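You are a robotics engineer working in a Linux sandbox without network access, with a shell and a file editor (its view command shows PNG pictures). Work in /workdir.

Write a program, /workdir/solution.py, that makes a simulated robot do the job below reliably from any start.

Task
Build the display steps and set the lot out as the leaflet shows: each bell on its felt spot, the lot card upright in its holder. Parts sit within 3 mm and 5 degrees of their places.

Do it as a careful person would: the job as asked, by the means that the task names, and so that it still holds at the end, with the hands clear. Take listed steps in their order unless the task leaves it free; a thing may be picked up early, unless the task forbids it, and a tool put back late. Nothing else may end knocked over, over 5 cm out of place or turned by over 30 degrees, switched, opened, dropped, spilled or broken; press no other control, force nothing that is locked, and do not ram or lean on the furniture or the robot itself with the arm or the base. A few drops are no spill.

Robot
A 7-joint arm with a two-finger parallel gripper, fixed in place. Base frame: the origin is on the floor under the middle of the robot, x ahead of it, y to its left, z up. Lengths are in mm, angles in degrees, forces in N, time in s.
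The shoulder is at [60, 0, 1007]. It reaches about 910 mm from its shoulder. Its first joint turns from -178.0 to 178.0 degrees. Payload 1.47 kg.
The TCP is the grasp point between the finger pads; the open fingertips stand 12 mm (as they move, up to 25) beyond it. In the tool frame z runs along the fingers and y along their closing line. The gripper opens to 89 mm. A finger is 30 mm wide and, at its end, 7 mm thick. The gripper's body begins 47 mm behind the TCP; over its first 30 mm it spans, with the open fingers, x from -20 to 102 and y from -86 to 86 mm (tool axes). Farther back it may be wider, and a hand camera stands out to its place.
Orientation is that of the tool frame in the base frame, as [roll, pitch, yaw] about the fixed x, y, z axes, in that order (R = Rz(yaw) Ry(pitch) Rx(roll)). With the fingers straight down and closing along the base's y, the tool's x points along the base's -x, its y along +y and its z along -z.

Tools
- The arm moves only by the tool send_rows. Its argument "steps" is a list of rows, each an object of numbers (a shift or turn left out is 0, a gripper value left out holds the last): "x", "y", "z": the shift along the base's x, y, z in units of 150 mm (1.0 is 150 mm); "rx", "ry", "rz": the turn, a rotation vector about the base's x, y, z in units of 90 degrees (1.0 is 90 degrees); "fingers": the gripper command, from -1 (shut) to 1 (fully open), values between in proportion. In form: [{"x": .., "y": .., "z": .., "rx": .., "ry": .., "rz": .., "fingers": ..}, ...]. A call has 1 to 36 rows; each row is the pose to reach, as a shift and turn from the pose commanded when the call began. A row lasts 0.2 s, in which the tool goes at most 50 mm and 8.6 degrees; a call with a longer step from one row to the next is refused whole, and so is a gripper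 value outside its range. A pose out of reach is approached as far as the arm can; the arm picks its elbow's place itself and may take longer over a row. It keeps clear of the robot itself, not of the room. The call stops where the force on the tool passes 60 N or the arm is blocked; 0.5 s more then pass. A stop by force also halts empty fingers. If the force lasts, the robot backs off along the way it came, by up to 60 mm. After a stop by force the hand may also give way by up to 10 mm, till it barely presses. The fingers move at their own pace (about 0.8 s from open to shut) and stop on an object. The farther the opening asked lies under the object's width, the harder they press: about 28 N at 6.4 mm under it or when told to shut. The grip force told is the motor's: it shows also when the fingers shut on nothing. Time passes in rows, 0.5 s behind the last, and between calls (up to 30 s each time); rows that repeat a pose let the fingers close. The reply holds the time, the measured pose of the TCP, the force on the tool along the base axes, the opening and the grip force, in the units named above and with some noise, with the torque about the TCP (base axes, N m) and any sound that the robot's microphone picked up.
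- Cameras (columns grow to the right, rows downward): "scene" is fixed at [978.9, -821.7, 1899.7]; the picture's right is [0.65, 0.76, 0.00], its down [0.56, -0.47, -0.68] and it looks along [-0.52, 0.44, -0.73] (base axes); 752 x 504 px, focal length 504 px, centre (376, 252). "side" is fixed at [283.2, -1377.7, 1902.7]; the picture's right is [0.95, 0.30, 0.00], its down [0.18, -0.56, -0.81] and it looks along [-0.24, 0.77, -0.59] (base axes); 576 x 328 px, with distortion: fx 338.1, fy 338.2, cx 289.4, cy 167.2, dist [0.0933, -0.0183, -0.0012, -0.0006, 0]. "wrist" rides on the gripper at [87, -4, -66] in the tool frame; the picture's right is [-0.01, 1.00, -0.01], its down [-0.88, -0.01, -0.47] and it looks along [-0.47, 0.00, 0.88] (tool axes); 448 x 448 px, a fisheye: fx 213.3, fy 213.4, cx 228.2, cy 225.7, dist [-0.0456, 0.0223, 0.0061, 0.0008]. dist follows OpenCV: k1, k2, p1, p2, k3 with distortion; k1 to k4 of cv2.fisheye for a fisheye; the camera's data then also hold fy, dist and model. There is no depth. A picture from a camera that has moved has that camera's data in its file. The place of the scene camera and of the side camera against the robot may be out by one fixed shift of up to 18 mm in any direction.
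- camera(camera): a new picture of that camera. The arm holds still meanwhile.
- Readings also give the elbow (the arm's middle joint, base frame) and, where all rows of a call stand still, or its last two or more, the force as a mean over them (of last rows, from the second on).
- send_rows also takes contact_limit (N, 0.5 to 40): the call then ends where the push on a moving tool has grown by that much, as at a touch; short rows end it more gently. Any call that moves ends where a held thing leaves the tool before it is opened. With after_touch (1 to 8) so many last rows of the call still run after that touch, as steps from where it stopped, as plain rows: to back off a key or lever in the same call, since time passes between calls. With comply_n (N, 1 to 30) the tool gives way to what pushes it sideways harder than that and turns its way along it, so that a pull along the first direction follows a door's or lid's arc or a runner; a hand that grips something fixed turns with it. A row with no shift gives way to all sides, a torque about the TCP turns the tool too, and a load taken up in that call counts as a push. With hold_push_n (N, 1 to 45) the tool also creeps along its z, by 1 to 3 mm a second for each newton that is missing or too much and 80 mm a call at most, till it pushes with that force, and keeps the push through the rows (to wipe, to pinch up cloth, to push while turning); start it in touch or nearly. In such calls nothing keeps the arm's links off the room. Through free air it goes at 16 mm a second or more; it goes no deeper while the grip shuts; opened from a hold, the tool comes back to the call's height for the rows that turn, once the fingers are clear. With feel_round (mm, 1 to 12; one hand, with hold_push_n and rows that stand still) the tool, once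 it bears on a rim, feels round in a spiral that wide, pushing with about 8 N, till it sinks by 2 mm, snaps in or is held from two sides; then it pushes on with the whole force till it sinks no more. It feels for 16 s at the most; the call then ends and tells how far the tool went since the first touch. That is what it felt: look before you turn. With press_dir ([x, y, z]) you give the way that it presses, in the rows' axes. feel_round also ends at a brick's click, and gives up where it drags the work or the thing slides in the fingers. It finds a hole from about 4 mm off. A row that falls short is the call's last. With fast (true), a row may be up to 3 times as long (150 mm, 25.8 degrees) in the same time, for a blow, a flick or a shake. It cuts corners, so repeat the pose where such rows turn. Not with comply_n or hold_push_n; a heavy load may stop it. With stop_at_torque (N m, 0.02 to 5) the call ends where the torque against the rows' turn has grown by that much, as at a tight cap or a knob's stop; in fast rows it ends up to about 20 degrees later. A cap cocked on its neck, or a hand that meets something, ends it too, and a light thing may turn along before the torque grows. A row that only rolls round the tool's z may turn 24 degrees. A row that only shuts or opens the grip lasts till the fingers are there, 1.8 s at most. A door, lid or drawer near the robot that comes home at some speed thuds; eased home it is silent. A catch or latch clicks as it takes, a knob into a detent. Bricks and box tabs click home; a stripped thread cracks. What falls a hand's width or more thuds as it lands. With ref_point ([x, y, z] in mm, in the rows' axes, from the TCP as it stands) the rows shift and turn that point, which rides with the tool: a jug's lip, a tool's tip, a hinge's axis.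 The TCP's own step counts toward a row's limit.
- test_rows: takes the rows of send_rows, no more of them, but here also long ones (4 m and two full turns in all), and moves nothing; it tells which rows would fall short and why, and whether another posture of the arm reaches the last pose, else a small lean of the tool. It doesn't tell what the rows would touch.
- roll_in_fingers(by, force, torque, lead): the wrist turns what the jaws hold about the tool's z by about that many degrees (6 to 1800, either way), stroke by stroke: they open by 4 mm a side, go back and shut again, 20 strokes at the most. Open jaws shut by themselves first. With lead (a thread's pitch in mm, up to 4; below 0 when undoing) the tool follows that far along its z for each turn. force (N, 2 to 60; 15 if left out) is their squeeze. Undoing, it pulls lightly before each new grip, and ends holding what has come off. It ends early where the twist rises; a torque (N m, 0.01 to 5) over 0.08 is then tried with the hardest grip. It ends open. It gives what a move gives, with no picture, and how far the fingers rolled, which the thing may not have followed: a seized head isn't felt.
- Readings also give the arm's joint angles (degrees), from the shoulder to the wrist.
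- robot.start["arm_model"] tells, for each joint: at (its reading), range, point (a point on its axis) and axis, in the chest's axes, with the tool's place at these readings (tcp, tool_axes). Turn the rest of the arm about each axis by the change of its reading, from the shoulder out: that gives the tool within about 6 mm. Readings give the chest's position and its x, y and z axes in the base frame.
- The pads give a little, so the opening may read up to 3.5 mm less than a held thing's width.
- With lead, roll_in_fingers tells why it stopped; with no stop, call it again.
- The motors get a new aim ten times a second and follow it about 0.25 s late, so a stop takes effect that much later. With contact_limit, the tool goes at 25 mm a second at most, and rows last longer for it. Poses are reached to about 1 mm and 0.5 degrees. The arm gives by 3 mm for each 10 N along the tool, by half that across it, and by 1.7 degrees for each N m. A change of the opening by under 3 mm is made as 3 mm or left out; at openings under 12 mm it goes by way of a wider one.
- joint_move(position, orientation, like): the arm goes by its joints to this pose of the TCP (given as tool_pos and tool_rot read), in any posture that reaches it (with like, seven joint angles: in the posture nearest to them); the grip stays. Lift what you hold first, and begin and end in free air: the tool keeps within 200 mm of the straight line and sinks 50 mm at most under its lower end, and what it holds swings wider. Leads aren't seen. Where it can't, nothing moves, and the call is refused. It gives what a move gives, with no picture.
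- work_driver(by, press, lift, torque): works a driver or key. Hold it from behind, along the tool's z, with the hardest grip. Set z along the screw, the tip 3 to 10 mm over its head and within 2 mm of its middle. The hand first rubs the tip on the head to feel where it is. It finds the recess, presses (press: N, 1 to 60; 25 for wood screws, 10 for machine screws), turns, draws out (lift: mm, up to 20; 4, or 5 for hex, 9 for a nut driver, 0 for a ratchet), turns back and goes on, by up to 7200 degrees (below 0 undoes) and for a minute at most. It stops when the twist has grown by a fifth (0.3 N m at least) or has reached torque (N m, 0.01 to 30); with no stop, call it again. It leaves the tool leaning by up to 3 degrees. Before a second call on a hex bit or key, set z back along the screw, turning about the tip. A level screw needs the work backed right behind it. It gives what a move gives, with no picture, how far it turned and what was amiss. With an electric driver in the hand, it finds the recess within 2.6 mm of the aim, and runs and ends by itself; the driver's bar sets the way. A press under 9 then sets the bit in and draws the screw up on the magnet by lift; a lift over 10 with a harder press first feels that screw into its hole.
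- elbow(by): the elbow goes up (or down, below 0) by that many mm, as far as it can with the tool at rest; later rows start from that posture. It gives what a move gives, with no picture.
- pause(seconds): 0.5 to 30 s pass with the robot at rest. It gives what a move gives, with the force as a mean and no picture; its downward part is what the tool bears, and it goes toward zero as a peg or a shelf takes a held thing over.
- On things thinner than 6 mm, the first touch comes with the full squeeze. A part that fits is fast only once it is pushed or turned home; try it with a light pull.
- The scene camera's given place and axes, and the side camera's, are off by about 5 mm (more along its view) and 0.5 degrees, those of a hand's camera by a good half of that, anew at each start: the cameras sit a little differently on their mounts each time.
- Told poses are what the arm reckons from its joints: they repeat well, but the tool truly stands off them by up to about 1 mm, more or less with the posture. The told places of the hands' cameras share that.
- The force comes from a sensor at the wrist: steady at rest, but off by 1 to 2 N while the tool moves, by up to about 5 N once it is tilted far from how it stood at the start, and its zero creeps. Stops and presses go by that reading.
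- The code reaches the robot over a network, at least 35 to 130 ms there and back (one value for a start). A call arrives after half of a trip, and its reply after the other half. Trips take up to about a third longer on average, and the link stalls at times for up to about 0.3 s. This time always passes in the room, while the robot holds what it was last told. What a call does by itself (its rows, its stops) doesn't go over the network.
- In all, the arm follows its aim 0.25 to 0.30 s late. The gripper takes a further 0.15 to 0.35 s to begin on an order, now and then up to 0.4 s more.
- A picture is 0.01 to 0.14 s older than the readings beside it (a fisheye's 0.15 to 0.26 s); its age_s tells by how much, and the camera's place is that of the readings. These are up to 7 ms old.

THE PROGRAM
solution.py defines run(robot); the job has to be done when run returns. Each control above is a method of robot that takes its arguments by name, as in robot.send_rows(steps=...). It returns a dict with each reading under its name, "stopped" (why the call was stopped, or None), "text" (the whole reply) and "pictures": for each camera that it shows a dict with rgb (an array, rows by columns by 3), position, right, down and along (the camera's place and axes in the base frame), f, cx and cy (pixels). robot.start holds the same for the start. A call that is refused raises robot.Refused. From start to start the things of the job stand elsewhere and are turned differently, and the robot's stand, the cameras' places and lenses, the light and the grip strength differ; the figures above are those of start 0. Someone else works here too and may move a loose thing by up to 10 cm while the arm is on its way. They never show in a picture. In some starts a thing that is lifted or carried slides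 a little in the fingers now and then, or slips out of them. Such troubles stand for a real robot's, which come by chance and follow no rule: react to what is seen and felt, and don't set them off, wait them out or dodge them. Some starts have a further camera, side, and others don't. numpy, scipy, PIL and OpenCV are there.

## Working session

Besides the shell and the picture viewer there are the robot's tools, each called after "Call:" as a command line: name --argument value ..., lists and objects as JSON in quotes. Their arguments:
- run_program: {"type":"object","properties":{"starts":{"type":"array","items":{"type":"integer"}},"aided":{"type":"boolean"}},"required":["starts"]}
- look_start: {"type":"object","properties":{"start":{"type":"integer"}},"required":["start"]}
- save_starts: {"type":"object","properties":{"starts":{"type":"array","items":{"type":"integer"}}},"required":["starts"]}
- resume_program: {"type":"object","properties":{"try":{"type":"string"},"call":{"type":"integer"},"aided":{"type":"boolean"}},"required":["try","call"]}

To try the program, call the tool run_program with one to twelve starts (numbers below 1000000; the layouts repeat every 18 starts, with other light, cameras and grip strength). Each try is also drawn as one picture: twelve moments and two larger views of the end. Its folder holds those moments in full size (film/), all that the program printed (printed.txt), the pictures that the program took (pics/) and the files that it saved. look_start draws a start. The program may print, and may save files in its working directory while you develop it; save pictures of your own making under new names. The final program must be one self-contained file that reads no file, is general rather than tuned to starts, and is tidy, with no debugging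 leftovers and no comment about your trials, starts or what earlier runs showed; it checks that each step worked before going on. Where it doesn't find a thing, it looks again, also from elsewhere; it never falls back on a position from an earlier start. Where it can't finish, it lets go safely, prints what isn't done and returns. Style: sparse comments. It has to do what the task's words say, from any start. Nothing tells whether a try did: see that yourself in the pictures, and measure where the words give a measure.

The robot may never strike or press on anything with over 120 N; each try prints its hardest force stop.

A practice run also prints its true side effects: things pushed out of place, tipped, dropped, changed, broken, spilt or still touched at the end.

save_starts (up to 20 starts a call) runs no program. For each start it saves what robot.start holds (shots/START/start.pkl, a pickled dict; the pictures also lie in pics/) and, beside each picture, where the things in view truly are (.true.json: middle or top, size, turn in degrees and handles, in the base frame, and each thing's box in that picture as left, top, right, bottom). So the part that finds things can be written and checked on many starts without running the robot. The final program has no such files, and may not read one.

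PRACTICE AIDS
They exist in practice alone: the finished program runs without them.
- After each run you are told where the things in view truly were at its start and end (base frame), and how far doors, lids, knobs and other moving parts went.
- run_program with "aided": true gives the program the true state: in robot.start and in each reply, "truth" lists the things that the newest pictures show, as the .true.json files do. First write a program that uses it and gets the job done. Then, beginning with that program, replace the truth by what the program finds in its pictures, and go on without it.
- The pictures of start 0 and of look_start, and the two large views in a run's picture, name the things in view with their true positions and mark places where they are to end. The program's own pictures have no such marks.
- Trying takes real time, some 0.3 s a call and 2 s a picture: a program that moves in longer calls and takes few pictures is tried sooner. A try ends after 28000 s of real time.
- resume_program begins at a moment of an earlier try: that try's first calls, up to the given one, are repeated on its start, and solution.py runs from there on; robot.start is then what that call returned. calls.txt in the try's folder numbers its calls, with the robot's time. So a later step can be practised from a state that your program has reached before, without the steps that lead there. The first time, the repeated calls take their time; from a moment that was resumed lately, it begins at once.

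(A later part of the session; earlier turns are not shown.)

```bash
cd /workdir; cat src/10_base.py src/20_arm.py src/30_models.py src/40_vision.py
```

```text
"""Builds the display steps and sets out the bells and the lot card as the leaflet shows."""
import itertools

import cv2
import numpy as np
from scipy import ndimage
from scipy.optimize import linear_sum_assignment
from scipy.spatial.transform import Rotation

X, Y, Z = np.eye(3)


class Trouble(Exception):
    """A step did not work out."""


class Missing(Trouble):
    """A part is nowhere to be seen."""


class Refusal(Trouble):
    """The robot would not make a move."""


# ---------------------------------------------------------------- geometry

def unit(v):
    return v / (np.linalg.norm(v, axis=-1, keepdims=True) + 1e-12)


def wrap(angle):
    return (angle + 180) % 360 - 180


def azimuth(v):
    return float(np.degrees(np.arctan2(v[1], v[0])))


def heading(angle):
    return np.array([np.cos(np.radians(angle)), np.sin(np.radians(angle)), 0])


def turn(vector):
    return Rotation.from_rotvec(vector, degrees=True).as_matrix()


def turn_of(matrix):
    return Rotation.from_matrix(matrix).as_rotvec(degrees=True)


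def angle_between(a, b):
    return float(np.degrees(np.arccos(np.clip(unit(a) @ unit(b), -1, 1))))


def best(scored):
    """The (score, value) pair with the highest score."""
    return max(scored, key=lambda pair: pair[0])


def downward(camera_side, lean=0):
    """Fingers down with the camera toward an azimuth; lean swings the fingertips that way."""
    return turn(Z * camera_side) @ np.diag([1.0, -1, -1]) @ turn(Y * lean)


class Pose:
    def __init__(self, p=(0, 0, 0), R=None):
        self.p = np.array(p, float)
        self.R = np.eye(3) if R is None else np.array(R, float)

    def __matmul__(self, other):
        return Pose(self(other.p), self.R @ other.R)

    def __call__(self, points):
        return np.asarray(points, float) @ self.R.T + self.p

    def __add__(self, shift):
        return Pose(self.p + shift, self.R)

    def turned(self, vector, pivot):
        """The pose turned about a point that is given in its own frame."""
        R = turn(vector) @ self.R
        return Pose(self(pivot) - R @ pivot, R)

    @property
    def inv(self):
        return Pose(-self.p @ self.R, self.R.T)

    @property
    def yaw(self):
        return azimuth(self.R[:, 0])

    @property
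    def tilt(self):
        return angle_between(self.R[:, 2], Z)


# ---------------------------------------------------------------- arm

OPEN = 89.0


def fingertip(width):
    """How far the fingertips stand beyond the TCP at an opening; they swing on 55 mm links."""
    return np.sqrt(55 ** 2 - (width / 2 - 9) ** 2) - 30.3


class Kinematics:
    def __init__(self, start):
        model = start["arm_model"]
        chest = np.array(start["chest position"])
        self.zero = np.array(model["at"])
        self.limits = np.array(model["range"])
        self.points = np.array(model["point"]) + chest
        self.axes = unit(np.array(model["axis"]))
        self.tool = Pose(model["tcp"] + chest, turn(turn_of(np.array(model["tool_axes"]).T)))
        self.shoulder = self.points[0]

    def forward(self, joints):
        link, points, axes = Pose(), [], []
        for point, axis, R in zip(self.points, self.axes, turn(self.axes * (joints - self.zero)[:, None])):
            points.append(link(point))
            axes.append(link.R @ axis)
            link = link @ Pose(point - R @ point, R)
        return link @ self.tool, np.array(points), np.array(axes)

    def bearing(self, point):
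        return azimuth(point - self.shoulder)

    def solve(self, pose, joints):
        """Joint angles for a pose near the given ones, with the wrist above the tool, or None."""
        ease = np.array([1, 1, 0.3, 1, 0.3, 1, 1])
        for _ in range(16):
            tool, points, axes = self.forward(joints)
            error = np.r_[(pose.p - tool.p) / 300, np.radians(turn_of(pose.R @ tool.R.T))]
            if np.abs(error).max() < 1e-3:
                inside = np.all(np.abs(joints - self.limits.mean(1)) < np.ptp(self.limits, axis=1) / 2 - 10)
                return joints if inside and 36 < joints[3] < 160 and points[5, 2] > tool.p[2] + 40 else None
            jacobian = np.vstack([np.cross(axes, tool.p - points).T / 300, axes.T]) * ease
            step = ease * (jacobian.T @ np.linalg.solve(jacobian @ jacobian.T + 1e-4 * np.eye(6), error))
            joints = joints + np.degrees(step) * min(1, 0.4 / np.abs(step).max())
        return None

    def posture(self, *poses):
        """Elbow-up joint angles for the first pose that lead on through the others, or None."""
        bearing = self.bearing(poses[0].p)
        roll = wrap(bearing - azimuth(poses[0].R[:, 1]) - 90)
        for swing in (0, 40, -40):
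            path = [np.array([bearing - swing / 2, 25, swing, 100, 0, 55, roll])]
            while len(path) <= len(poses) and path[-1] is not None:
                path.append(self.solve(poses[len(path) - 1], path[-1]))
            if path[-1] is not None:
                return path[1]
        return None

    def within_reach(self, pose):
        """The pose, shifted toward the middle of the arm's range as far as need be."""
        middle = self.shoulder + heading(self.bearing(pose.p)) * 480
        way = unit((middle - pose.p) * [1, 1, 0])
        for shift in range(0, 400, 12):
            if self.posture(pose + way * shift) is not None:
                return pose + way * shift
        raise Trouble("a pose is out of reach")


class Arm:
    def __init__(self, robot):
        self.robot = robot
        self.kin = Kinematics(robot.start)
        self.read(robot.start)
        self.aim = self.pose

    def read(self, reply):
        self.reply = reply
        self.pose = Pose(reply["tool_pos"], Rotation.from_euler("xyz", reply["tool_rot"], degrees=True).as_matrix())
        self.width, self.twist = reply["grip_width"], reply["wrist_torque"][2]
        self.force = np.array(reply.get("mean force", reply["contact_force"]))
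        self.load = -self.force[2]

    def call(self, control, **arguments):
        try:
            self.read(getattr(self.robot, control)(**arguments))
        except self.robot.Refused as refusal:
            raise Refusal(f"a move was refused ({refusal})") from refusal
        if self.reply["stopped"]:
            self.aim = self.pose
            if "left the tool" in self.reply["stopped"]:
                raise Trouble("the part slipped out of the fingers")
            if "contact_limit" not in arguments:
                raise Trouble("the arm was stopped on its way")

    @property
    def lag(self):
        """How far the tool stands aside of its aim."""
        return (self.pose.p - self.aim.p) * [1, 1, 0]

    def send(self, poses, **options):
        """Runs through poses, one a row. False if a touch or the arm's reach ended it early."""
        for first in range(0, len(poses), 36):
            batch = poses[first:first + 36]
            rows = [np.r_[(p.p - self.aim.p) / 150, turn_of(p.R @ self.aim.R.T) / 90] for p in batch]
            steps = [dict(zip(("x", "y", "z", "rx", "ry", "rz"), row.tolist())) for row in rows]
            self.call("send_rows", steps=steps, **options)
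            if self.reply["stopped"] or "out of reach" in self.reply["text"]:
                self.aim = self.pose
                return False
            self.aim = batch[-1]
        return True

    def move(self, *goals, step=30.0, **options):
        """Goes in straight lines, by step mm a row."""
        poses, last = [], self.aim
        for goal in goals:
            shift, spin = goal.p - last.p, turn_of(goal.R @ last.R.T)
            count = int(max(np.linalg.norm(shift) / step, np.linalg.norm(spin) / 7) + 0.999)
            poses += [Pose(last.p + shift * k, turn(spin * k) @ last.R) for k in np.arange(1, count + 1) / count]
            last = goal
        return self.send(poses, **options)

    def swing(self, goal, *then):
        """Goes by the joints through free air, into a posture that also serves the poses to come."""
        joints = self.kin.posture(goal, *then)
        if joints is None:
            raise Trouble("a pose is out of reach")
        angles = Rotation.from_matrix(goal.R).as_euler("xyz", degrees=True)
        try:
            self.call("joint_move", position=goal.p.tolist(), orientation=angles.tolist(), like=joints.tolist())
        except Refusal:
            if not self.move(goal):
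                raise
        self.aim = goal

    def grip(self, width):
        self.call("send_rows", steps=[{"fingers": float(np.clip(2 * width / OPEN - 1, -1, 1))}])

    def rest(self):
        self.call("pause", seconds=0.5)


# ---------------------------------------------------------------- the kit
# Proportions of the parts in mm; their common scale is measured from the board.
# Board: origin on its top, card holder toward -y. Other parts: origin under their middle.

BOARD = dict(half_x=112, half_y=108, thick=16, mortise_y=(-36, 74), mortise=(6.3, 15.3),
             holder_y=-91.2, holder=(46, 9, 10), slot=(36, 1.7))
SPAN = 84  # from the middle to a cheek
TENON = 12
CHEEK_X = 6  # half of its thickness
CHEEK_Y = 22  # the cheek's middle on the board
RISERS = (-84, -28, 28)
STEPS = (40, 74, 108)
DOWELS = (-56, 0, 56)
DOWEL = (2.7, 10)  # radius, height
NOTCH = (68.5, 75.5, 83)  # for the brace: from y, to y, floor
BRACE = (100, 3, 48.5)
SLOT = 6.8
TREAD = (100, 26, 9)
HOLE = 3.9
FELT = (52, 21.7, 0.4)  # spacing, radius, thickness
CARD = (35, 1, 50)
PRINT = dict(border=(31.4, 29.2, 17.4), title=(26, 34.5, 6), line=(26, 19.5, 3))  # half width, middle, half height
RACK = 13.5  # the height of the card's rack
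COCKED = [  # the card with one corner in the slot and the other on the holder
    Pose((side * shift, 0, 4.8), turn(Y * -side * 8)) for side in (1, -1) for shift in (1, 3, 5, 7, 9, 11)]
COUNTS = dict(cheek=2, tread=3)
TUMBLES = dict(  # turns from which a fallen part is looked for
    cheek=[Y * roll for roll in (-90, -42, -12, 12, 42, 90)], brace=[X * 15, X * 70, X * 90, X * 110],
    tread=[X * 0, X * 25, Y * 18])
BELLS = dict(  # outlines as (height, radius)
    knob=((0, 16.6), (3, 15.4), (10, 13.7), (18, 12.1), (24, 10.3), (27, 4.2), (31, 5.5), (34, 6.5), (40, 6.5), (43.5, 3.5)),
    enamel=((0, 16.9), (3.7, 16.8), (16, 14.3), (22.7, 13.2), (30, 5.3), (31, 5), (54.6, 5.9), (59, 5.6), (63.5, 2.9)),
    tall=((0, 19.4), (2, 18.6), (6, 17), (14, 14.4), (24, 12.9), (30, 11.3), (34, 7.6), (36, 4.6), (42, 4.5), (55.5, 6.3),
          (67, 6.4), (75, 5.1), (80.4, 5.1), (83.7, 4.1)))
# Leaflet: origin at the middle of its plan, x to the right, y up the sheet.
SHEET = (-310, 110, -45, 252)
PLAN = 0.319  # the plan's scale


def box_edges(lo, hi, bottom=False):
    """Edges as (end, end, one face, other face); a face is its normal times its width."""
    lo, hi = np.array(lo, float), np.array(hi, float)
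    size, edges = hi - lo, []
    for axis in range(3):
        i, j = (axis + 1) % 3, (axis + 2) % 3
        for si, sj in itertools.product((-1, 1), repeat=2):
            a = lo.copy()
            a[i], a[j] = (lo, hi)[si > 0][i], (lo, hi)[sj > 0][j]
            b = a.copy()
            b[axis] = hi[axis]
            if bottom or b[2] > lo[2]:
                edges.append((a, b, np.eye(3)[i] * si * size[j], np.eye(3)[j] * sj * size[i]))
    return edges


def outline(corners):
    corners = np.array(corners, float)
    return [(a, b, Z * 99, Z * 99) for a, b in zip(corners, np.roll(corners, -1, 0))]


def rectangle(x, y, z, half_x, half_y):
    return outline([(x + i * half_x, y + j * half_y, z) for i, j in ((-1, -1), (1, -1), (1, 1), (-1, 1))])


def circle(x, y, z, radius, count):
    radius /= np.cos(np.pi / count)
    return outline([(x, y, z) + radius * heading(360 * k / count) for k in range(count)])


def plate_edges(profile, along, across, half):
    """Edges of an upright plate with an anticlockwise (along, z) profile."""
    points = [along * a + Z * z for a, z in profile]
    sides = [b - a for a, b in zip(points, points[1:] + points[:1])]
    faces = [along * (d @ Z) - Z * (d @ along) for d in sides]
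    edges = []
    for k, (a, d) in enumerate(zip(points, sides)):
        edges.append((a - across * half, a + across * half, faces[k - 1], faces[k]))
        for side in (across, -across):
            edges.append((a + side * half, a + d + side * half, side * 40, unit(faces[k]) * 2 * half))
    return edges


class Shape:
    """Points along a part's edges, boxes that fill it, and the feet of its dowels."""

    def __init__(self, edges, boxes, scale, spacing=3.0, dowels=()):
        rows = []
        for a, b, first, second in edges:
            length = np.linalg.norm(b - a)
            count = max(int(length / spacing), 1 if first @ second > 0 else 8)
            for k in (np.arange(count) + 0.5) / count - 0.5:
                rows.append(((a + b) / 2 + unit(b - a) * k * (length - 1.2), unit(b - a), first, second))
        self.points, self.tangents, *self.faces = np.array(rows).transpose(1, 0, 2)
        self.points = self.points * scale
        self.boxes = np.array(boxes, float) * scale
        self.dowels, self.scale = np.array(dowels) * scale, scale

    def seen_from(self, eye, focal):
        """Points and tangents of the edges that face the eye and do not merge with a neighbour."""
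        sight = eye - self.points
        widths = np.array([(face * sight).sum(1) for face in self.faces]) * focal / (sight ** 2).sum(1)
        keep = (widths.max(0) > 0) & ((widths.min(0) <= 0) | (widths.min(0) > 3))
        points, tangents = [self.points[keep]], [self.tangents[keep]]
        radius, height = np.array(DOWEL) * self.scale
        for foot in self.dowels:
            if np.linalg.norm(eye - foot) < focal * radius / 2.5:
                side = azimuth(eye - foot)
                for angle, level in [(a, k) for a in (-90, 90) for k in (0.2, 0.4, 0.6, 0.8)]:
                    points.append([foot + heading(side + angle) * radius + Z * height * level])
                    tangents.append([Z])
                for angle in range(-60, 61, 20):
                    out = heading(side + angle) * radius
                    points.append([foot + out, foot - out + Z * height])
                    tangents.append([heading(side + angle + 90)] * 2)
        return np.vstack(points), np.vstack(tangents)

    def level_edges(self):
        keep = (np.abs(self.tangents[:, 2]) < 0.1) & (np.maximum(self.faces[0][:, 2], self.faces[1][:, 2]) > 0)
        return self.points[keep], self.tangents[keep]

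    def hides(self, eye, points):
        return blocked(eye, points, self.boxes + [[0.3], [-0.3]])


class Bell:
    """A body of revolution; its edges are its outline as seen from the eye."""

    def __init__(self, kind, scale):
        self.kind = kind
        self.heights, self.radii = np.array(BELLS[kind], float).T * scale
        self.shoulder = self.heights[self.radii > 8 * scale].max()
        sizes = (0.8 * self.radii[0], 8), (0.6 * self.radii[0], self.shoulder), (5, self.heights[-1])
        self.boxes = np.array([((-r, -r, 0), (r, r, z)) for r, z in sizes])
        self.points = np.array([heading(a) * r + Z * z for z, r in zip(self.heights, self.radii) for a in range(0, 360, 30)])
        lying = Pose(R=turn(Y * dict(knob=104, enamel=101, tall=100)[kind]))
        self.lying = lying + (-self.heights[-1] / 3, 0, -lying(self.points)[:, 2].min())

    def seen_from(self, eye, focal):
        z, r = np.r_[0, self.heights, self.heights[-1]], np.r_[0, self.radii, 0]
        dz, dr = np.diff(z), np.diff(r)
        outward = np.array([heading(a) for a in np.arange(0, 360, 7.5)])
        facing = dz[:, None] * (outward @ eye - r[:-1, None]) > (dr * (eye[2] - z[:-1]))[:, None]
        convex = dr[:-1] * dz[1:] > dz[:-1] * dr[1:]
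        ring, spoke = np.nonzero((facing[:-1] != facing[1:]) & convex[:, None])
        keep = (self.radii[ring] > 9) | (spoke % 2 == 0)
        ring, spoke = ring[keep], spoke[keep]
        points = [outward[spoke] * self.radii[ring, None] + Z * self.heights[ring, None]]
        tangents = [np.cross(Z, outward[spoke])]
        height = np.arange(1.1, z[-1], 2.5)
        part = np.searchsorted(z, height) - 1
        radius, flare = np.interp(height, z, r), dr[part] / dz[part]
        cosine = (radius + flare * (eye[2] - height)) / (np.hypot(*eye[:2]) + 1e-9)
        height, radius, flare, cosine = (a[np.abs(cosine) < 1, None] for a in (height, radius, flare, cosine))
        for side in (-90, 90):
            out = cosine * heading(azimuth(eye)) + np.sqrt(1 - cosine ** 2) * heading(azimuth(eye) + side)
            points.append(out * radius + Z * height)
            tangents.append(unit(np.cross(out - Z * flare, eye - points[-1])))
        return np.vstack(points), np.vstack(tangents)

    def level_edges(self):
        top = self.heights[-1]
        rings = [(z, np.interp(z, self.heights, self.radii)) for z in (1, 12, 20, *np.arange(top - 4, 0.6 * top, -8))]
        marks = [(heading(a) * r + Z * z, heading(a + 90)) for z, r in rings for a in range(0, 360, 6 if z < 5 else 15)]
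        return np.array(marks).transpose(1, 0, 2)

    def hides(self, eye, points):
        probes = points[:, None] + unit(eye - points)[:, None] * np.arange(4, 90, 4.0)[:, None]
        radius = np.interp(probes[..., 2], self.heights, self.radii, left=0, right=0)
        return (np.hypot(probes[..., 0], probes[..., 1]) < radius - 0.3).any(1)


def blocked(eye, points, boxes):
    """Which sight lines from the eye to the points cross one of the boxes."""
    cuts = (boxes[None] - eye) / (points - eye + 1e-9)[:, None, None]
    enter, leave = cuts.min(2).max(2), cuts.max(2).min(2)
    return ((enter < leave) & (enter < 1) & (leave > 0)).any(1)


def board_shape(scale):
    b = BOARD
    hx, hy, hz = b["holder"]
    boxes = [((-b["half_x"], -b["half_y"], -b["thick"]), (b["half_x"], b["half_y"], 0)),
             ((-hx, b["holder_y"] - hy, 0), (hx, b["holder_y"] + hy, hz))]
    edges = box_edges(*boxes[0]) + box_edges(*boxes[1]) + rectangle(0, b["holder_y"], hz, *b["slot"])
    for x, y in itertools.product((-SPAN, SPAN), b["mortise_y"]):
        edges += rectangle(x, y, 0, *b["mortise"]) * 2
    return Shape(edges, boxes, scale)


def cheek_shape(scale):
    (y0, y1, y2), (z0, z1, z2), (n0, n1, floor) = RISERS, STEPS, NOTCH
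    tenons = [(y - CHEEK_Y + dy, z) for y in BOARD["mortise_y"] for dy, z in ((-15, TENON), (-15, 0), (15, 0), (15, TENON))]
    profile = [(y0, TENON), *tenons, (-y0, TENON), (-y0, z2), (n1, z2), (n1, floor), (n0, floor), (n0, z2),
               (y2, z2), (y2, z1), (y1, z1), (y1, z0), (y0, z0)]
    blocks = [(y0, -y0, TENON, z0), (y1, -y0, TENON, z1), (y2, -y0, TENON, floor), (y2, n0, z1, z2), (n1, -y0, z1, z2)]
    boxes = [((-CHEEK_X, a, c), (CHEEK_X, b, d)) for a, b, c, d in blocks]
    boxes += [((-2, y - 2, z), (2, y + 2, z + DOWEL[1])) for y, z in zip(DOWELS, STEPS)]
    return Shape(plate_edges(profile, Y, X, CHEEK_X), boxes, scale, dowels=[(0, y, z) for y, z in zip(DOWELS, STEPS)])


def brace_shape(scale):
    x, y, z = BRACE
    inner, outer = SPAN - SLOT, SPAN + SLOT
    right = [(inner, 0), (inner, z / 2), (outer, z / 2), (outer, 0), (x, 0), (x, z)]
    profile = right + [(-a, b) for a, b in right[::-1]]
    boxes = [((a, -y, c), (b, y, z)) for a, b, c in ((-inner, inner, 0), (-x, x, z / 2), (-x, -outer, 0), (outer, x, 0))]
    return Shape(plate_edges(profile, X, Y, y), boxes, scale, spacing=5.0)


def tread_shape(scale):
    x, y, z = TREAD
    box = ((-x, -y, 0), (x, y, z))
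    edges = box_edges(*box)
    for k in (-1, 0, 1):
        edges += circle(k * FELT[0], 0, z + FELT[2], FELT[1], 40)
    for k in (-1, 1):
        edges += circle(k * SPAN, 0, z, HOLE, 12)
    return Shape(edges, [box], scale)


def card_shape(scale):
    x, y, z = CARD
    box = ((-x, -y, 0), (x, y, z))
    return Shape(box_edges(*box), [box], scale)


def leaflet_shape(plan_only=False):
    x0, x1, y0, y1 = SHEET
    edges = rectangle(0, 0, 0, BOARD["half_x"] * PLAN, BOARD["half_y"] * PLAN) * 3
    if not plan_only:
        edges += rectangle((x0 + x1) / 2, (y0 + y1) / 2, 0, (x1 - x0) / 2, (y1 - y0) / 2)
    return Shape(edges, [((x0, y0, -3), (x1, y1, 0))], 1.0, spacing=4.0)


def shape_of(kind, scale):
    if kind in BELLS:
        return Bell(kind, scale)
    return dict(board=board_shape, cheek=cheek_shape, brace=brace_shape, tread=tread_shape, card=card_shape)[kind](scale)


class Thing:
    """A thing in the room; its riders are the parts set on it."""

    def __init__(self, name, shape, pose, support=0.0):
        self.name, self.shape, self.pose, self.support = name, shape, pose, support
        self.kind = name.split()[-1]
        self.riders = []
        self.askew = False  # after a fall it may rest on anything

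    @property
    def points(self):
        return self.pose(self.shape.points)

    @property
    def foot(self):
        return min(self.pose.p[2], self.points[:, 2].min())

    @property
    def slope(self):
        return 90 - angle_between(self.pose.R[:, 0], Z)

    @property
    def fallen(self):
        return self.pose.tilt > 45

    @property
    def seen(self):
        return self.support > (0.22 if self.name.startswith("nickel") else 0.48)

    def move_to(self, pose):
        for rider in self.riders:
            rider.pose = pose @ self.pose.inv @ rider.pose
        self.pose = pose


# ---------------------------------------------------------------- pictures

CONTRAST = 0.04  # at which an edge counts half


def sample(image, pixels):
    flat = pixels.reshape(-1, 2).astype(np.float32)
    padded = np.pad(flat, ((0, -len(flat) % 512 + 512), (0, 0))).reshape(-1, 512, 2)
    values = cv2.remap(image, padded, None, cv2.INTER_LINEAR)
    return values.reshape(len(padded) * 512, -1)[:len(flat)].reshape(pixels.shape[:-1] + image.shape[2:])


class View:
    """A picture of the hand camera. mount holds the correction of its told place."""

    def __init__(self, picture, tool, width, mount):
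        self.rgb = picture["rgb"].astype(np.float32)
        self.smooth = cv2.GaussianBlur(self.rgb, (0, 0), 0.7)
        axes = np.c_[picture["right"], picture["down"], picture["along"]]
        self.told = Pose(picture["position"], turn(turn_of(axes)))
        self.focal = np.array([picture["f"], picture["fy"]])
        self.centre = np.array([picture["cx"], picture["cy"]])
        self.lens = np.r_[picture["dist"][::-1], 1]
        self.tool, self.width, self.mount = tool, width, mount

    @property
    def pose(self):
        return self.told @ self.mount

    def project(self, points):
        local = self.pose.inv(points)
        radius = np.hypot(local[..., 0], local[..., 1]) + 1e-9
        angle = np.arctan2(radius, local[..., 2])
        return local[..., :2] * (angle * np.polyval(self.lens, angle ** 2) / radius)[..., None] * self.focal + self.centre

    def shows(self, points):
        """Which points lie in the picture and are not behind the gripper."""
        flat = points.reshape(-1, 3)
        size = np.array(self.rgb.shape[1::-1])
        pixels = self.project(flat)
        inside = np.linalg.norm(pixels - self.centre, axis=1) < 0.5 * size[0] - 4
        inside &= np.all(np.abs(pixels - size / 2) < size / 2 - 6, axis=1)
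        eye, local = self.tool.inv(self.pose.p), self.tool.inv(flat[inside])
        half, tip = self.width / 2, fingertip(self.width)
        hand = [((-60, -90, -120), (28, 90, -45.5))]
        for inner, outer, begin, end in ((-1, 12, 36, -1.5), (3, 18, 90, 12), (3, 44, 90, 36)):
            for y0, y1 in ((half + inner, half + outer), (-half - outer, -half - inner)):
                hand.append(((-17, y0, tip - begin), (17, y1, tip - end)))
        inside[inside] = ~blocked(eye, local, np.array(hand, float))
        return inside.reshape(points.shape[:-1])


def visible_edges(view, thing, others):
    eye, edges = view.pose.p, []
    for part in [thing] + [rider for rider in thing.riders if rider.kind in JOINTS]:
        local_eye = part.pose.inv(eye)
        points, tangents = part.shape.seen_from(local_eye, view.focal[0])
        keep = ~part.shape.hides(local_eye, points)
        points, tangents = part.pose(points[keep]), tangents[keep] @ part.pose.R.T
        keep = view.shows(points) & ~covered(eye, points, [t for t in others if t is not part])
        edges.append(np.array([points[keep], tangents[keep]]))
    return np.concatenate(edges, 1)


def covered(eye, points, things):
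    hidden = np.zeros(len(points), bool)
    for thing in things:
        back = thing.pose.inv
        hidden |= blocked(back(eye), back(points), thing.shape.boxes + [[-1, -1, 0], [1, 1, -1]])
    return hidden


def measure_edges(view, points, tangents, reach, contrast=CONTRAST):
    """For each edge point: the offset in px to the picture's edge, its strength, and px per mm of a shift."""
    pixels = view.project(points)
    jacobian = np.stack([view.project(points + axis * 0.1) - pixels for axis in (X, Y, Z)], -1) / 0.1
    along = unit((jacobian * tangents[:, None]).sum(-1))
    normal = along[:, ::-1] * [1, -1]
    offsets = np.arange(-reach - 1, reach + 1.01, 0.5)
    line = pixels[:, None] + normal[:, None] * offsets[:, None]
    profile = sum(sample(view.smooth, line + along[:, None] * k) for k in (-1.3, 0, 1.3)) / 3
    change = (profile[:, 2:] - profile[:, :-2]) / (profile.mean(1, keepdims=True) + 25)
    grey = change.mean(-1)
    slope = np.sqrt(grey ** 2 + 2 * ((change - grey[..., None]) ** 2).sum(-1))
    before, here, after = slope[:, :-2], slope[:, 1:-1], slope[:, 2:]
    offsets = offsets[2:-2]
    merit = (here >= before) * (here > after) * here / (here + 0.1) * np.exp(-(offsets / reach) ** 2)
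    pick = np.arange(len(points)), merit.argmax(1)
    fine = 0.25 * (before[pick] - after[pick]) / np.minimum(before[pick] - 2 * here[pick] + after[pick], -1e-9)
    strength = (merit[pick] > 0) * here[pick] ** 2 / (here[pick] ** 2 + contrast ** 2)
    return offsets[pick[1]] + np.clip(fine, -0.5, 0.5), strength, (jacobian * normal[:, :, None]).sum(1)


FLAT = (30, 30, 0, 0, 0, 20)  # freedom of a fit: mm along and degrees about the base's x, y, z
LEVEL = (30, 30, 10, 0, 0, 20)
UPRIGHT = (30, 30, 0, 0, 0, 0)
LOOSE = (30, 30, 20, 15, 15, 15)


def robust_step(jacobian, offsets, strength, tolerance, spread, gone):
    """Least squares that shrugs off stray edges; spread holds the parameters near where they began."""
    hold = np.diag(1 / (np.asarray(spread, float) ** 2 + 1e-10))
    step = np.zeros(jacobian.shape[1])
    for width in (2, 1.4, 1, 1):
        weight = strength / (1 + ((offsets - jacobian @ step) / (tolerance * width)) ** 2) ** 2
        weighted = jacobian.T * weight
        step = np.linalg.solve(weighted @ jacobian + hold, weighted @ offsets - hold @ gone)
    return step


def fit(thing, views, freedom, others=(), reaches=(6, 4, 3, 2, 2), frame=None):
    """Moves a thing onto its edges in the views, as freely as allowed along and about the frame's axes."""
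    frame, gone = frame or Pose(thing.pose.p), np.zeros(6)
    for reach in reaches:
        rows = []
        for view in views:
            points, tangents = visible_edges(view, thing, others)
            offsets, strength, gain = measure_edges(view, points, tangents, reach)
            rows.append(np.c_[gain @ frame.R, np.radians(np.cross(points - frame.p, gain)) @ frame.R, offsets, strength])
        rows = np.vstack(rows)
        step = robust_step(rows[:, :6], rows[:, 6], rows[:, 7], reach / 2.5, freedom, gone)
        gone += step
        thing.move_to(frame @ Pose(step[:3], turn(step[3:])) @ frame.inv @ thing.pose)
    return support(thing, views, others)


def support(thing, views, others=(), contrast=CONTRAST):
    """The share of a thing's visible edges that the views confirm."""
    found, expected = 0, 0
    for view in views:
        offsets, strength, _ = measure_edges(view, *visible_edges(view, thing, others), 3, contrast)
        found += (strength * np.exp(-(offsets / 1.2) ** 2)).sum()
        expected += len(offsets)
    return found / max(expected, 20)


def calibrate(board, scale, views, reaches, loose=1.0):
    """Fits the board's pose, the kit's scale and the camera's place on the hand together."""
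    mount = views[0].mount
    spread = np.r_[30, 30, 30, 0, 0, 20, 0.1, loose * np.array([3, 3, 5, 0.4, 0.4, 0.4])]
    gone = np.r_[np.zeros(7), mount.p, turn_of(mount.R)]
    for reach in reaches:
        rows = []
        for view in views:
            points, tangents = visible_edges(view, board, ())
            offsets, strength, gain = measure_edges(view, points, tangents, reach)
            arm, eye = points - board.pose.p, view.pose
            rows.append(np.c_[gain, np.radians(np.cross(arm, gain)), (arm * gain).sum(1), -gain @ eye.R,
                              -np.radians(np.cross(points - eye.p, gain)) @ eye.R, offsets, strength])
        rows = np.vstack(rows)
        step = robust_step(rows[:, :13], rows[:, 13], rows[:, 14], reach / 2.5, spread, gone)
        gone += step
        scale *= 1 + step[6]
        board.pose, board.shape = Pose(board.pose.p + step[:3], turn(step[3:6]) @ board.pose.R), board_shape(scale)
        mount.p, mount.R = mount(step[7:10]), mount.R @ turn(step[10:])
    board.support = support(board, views)
    return scale
```

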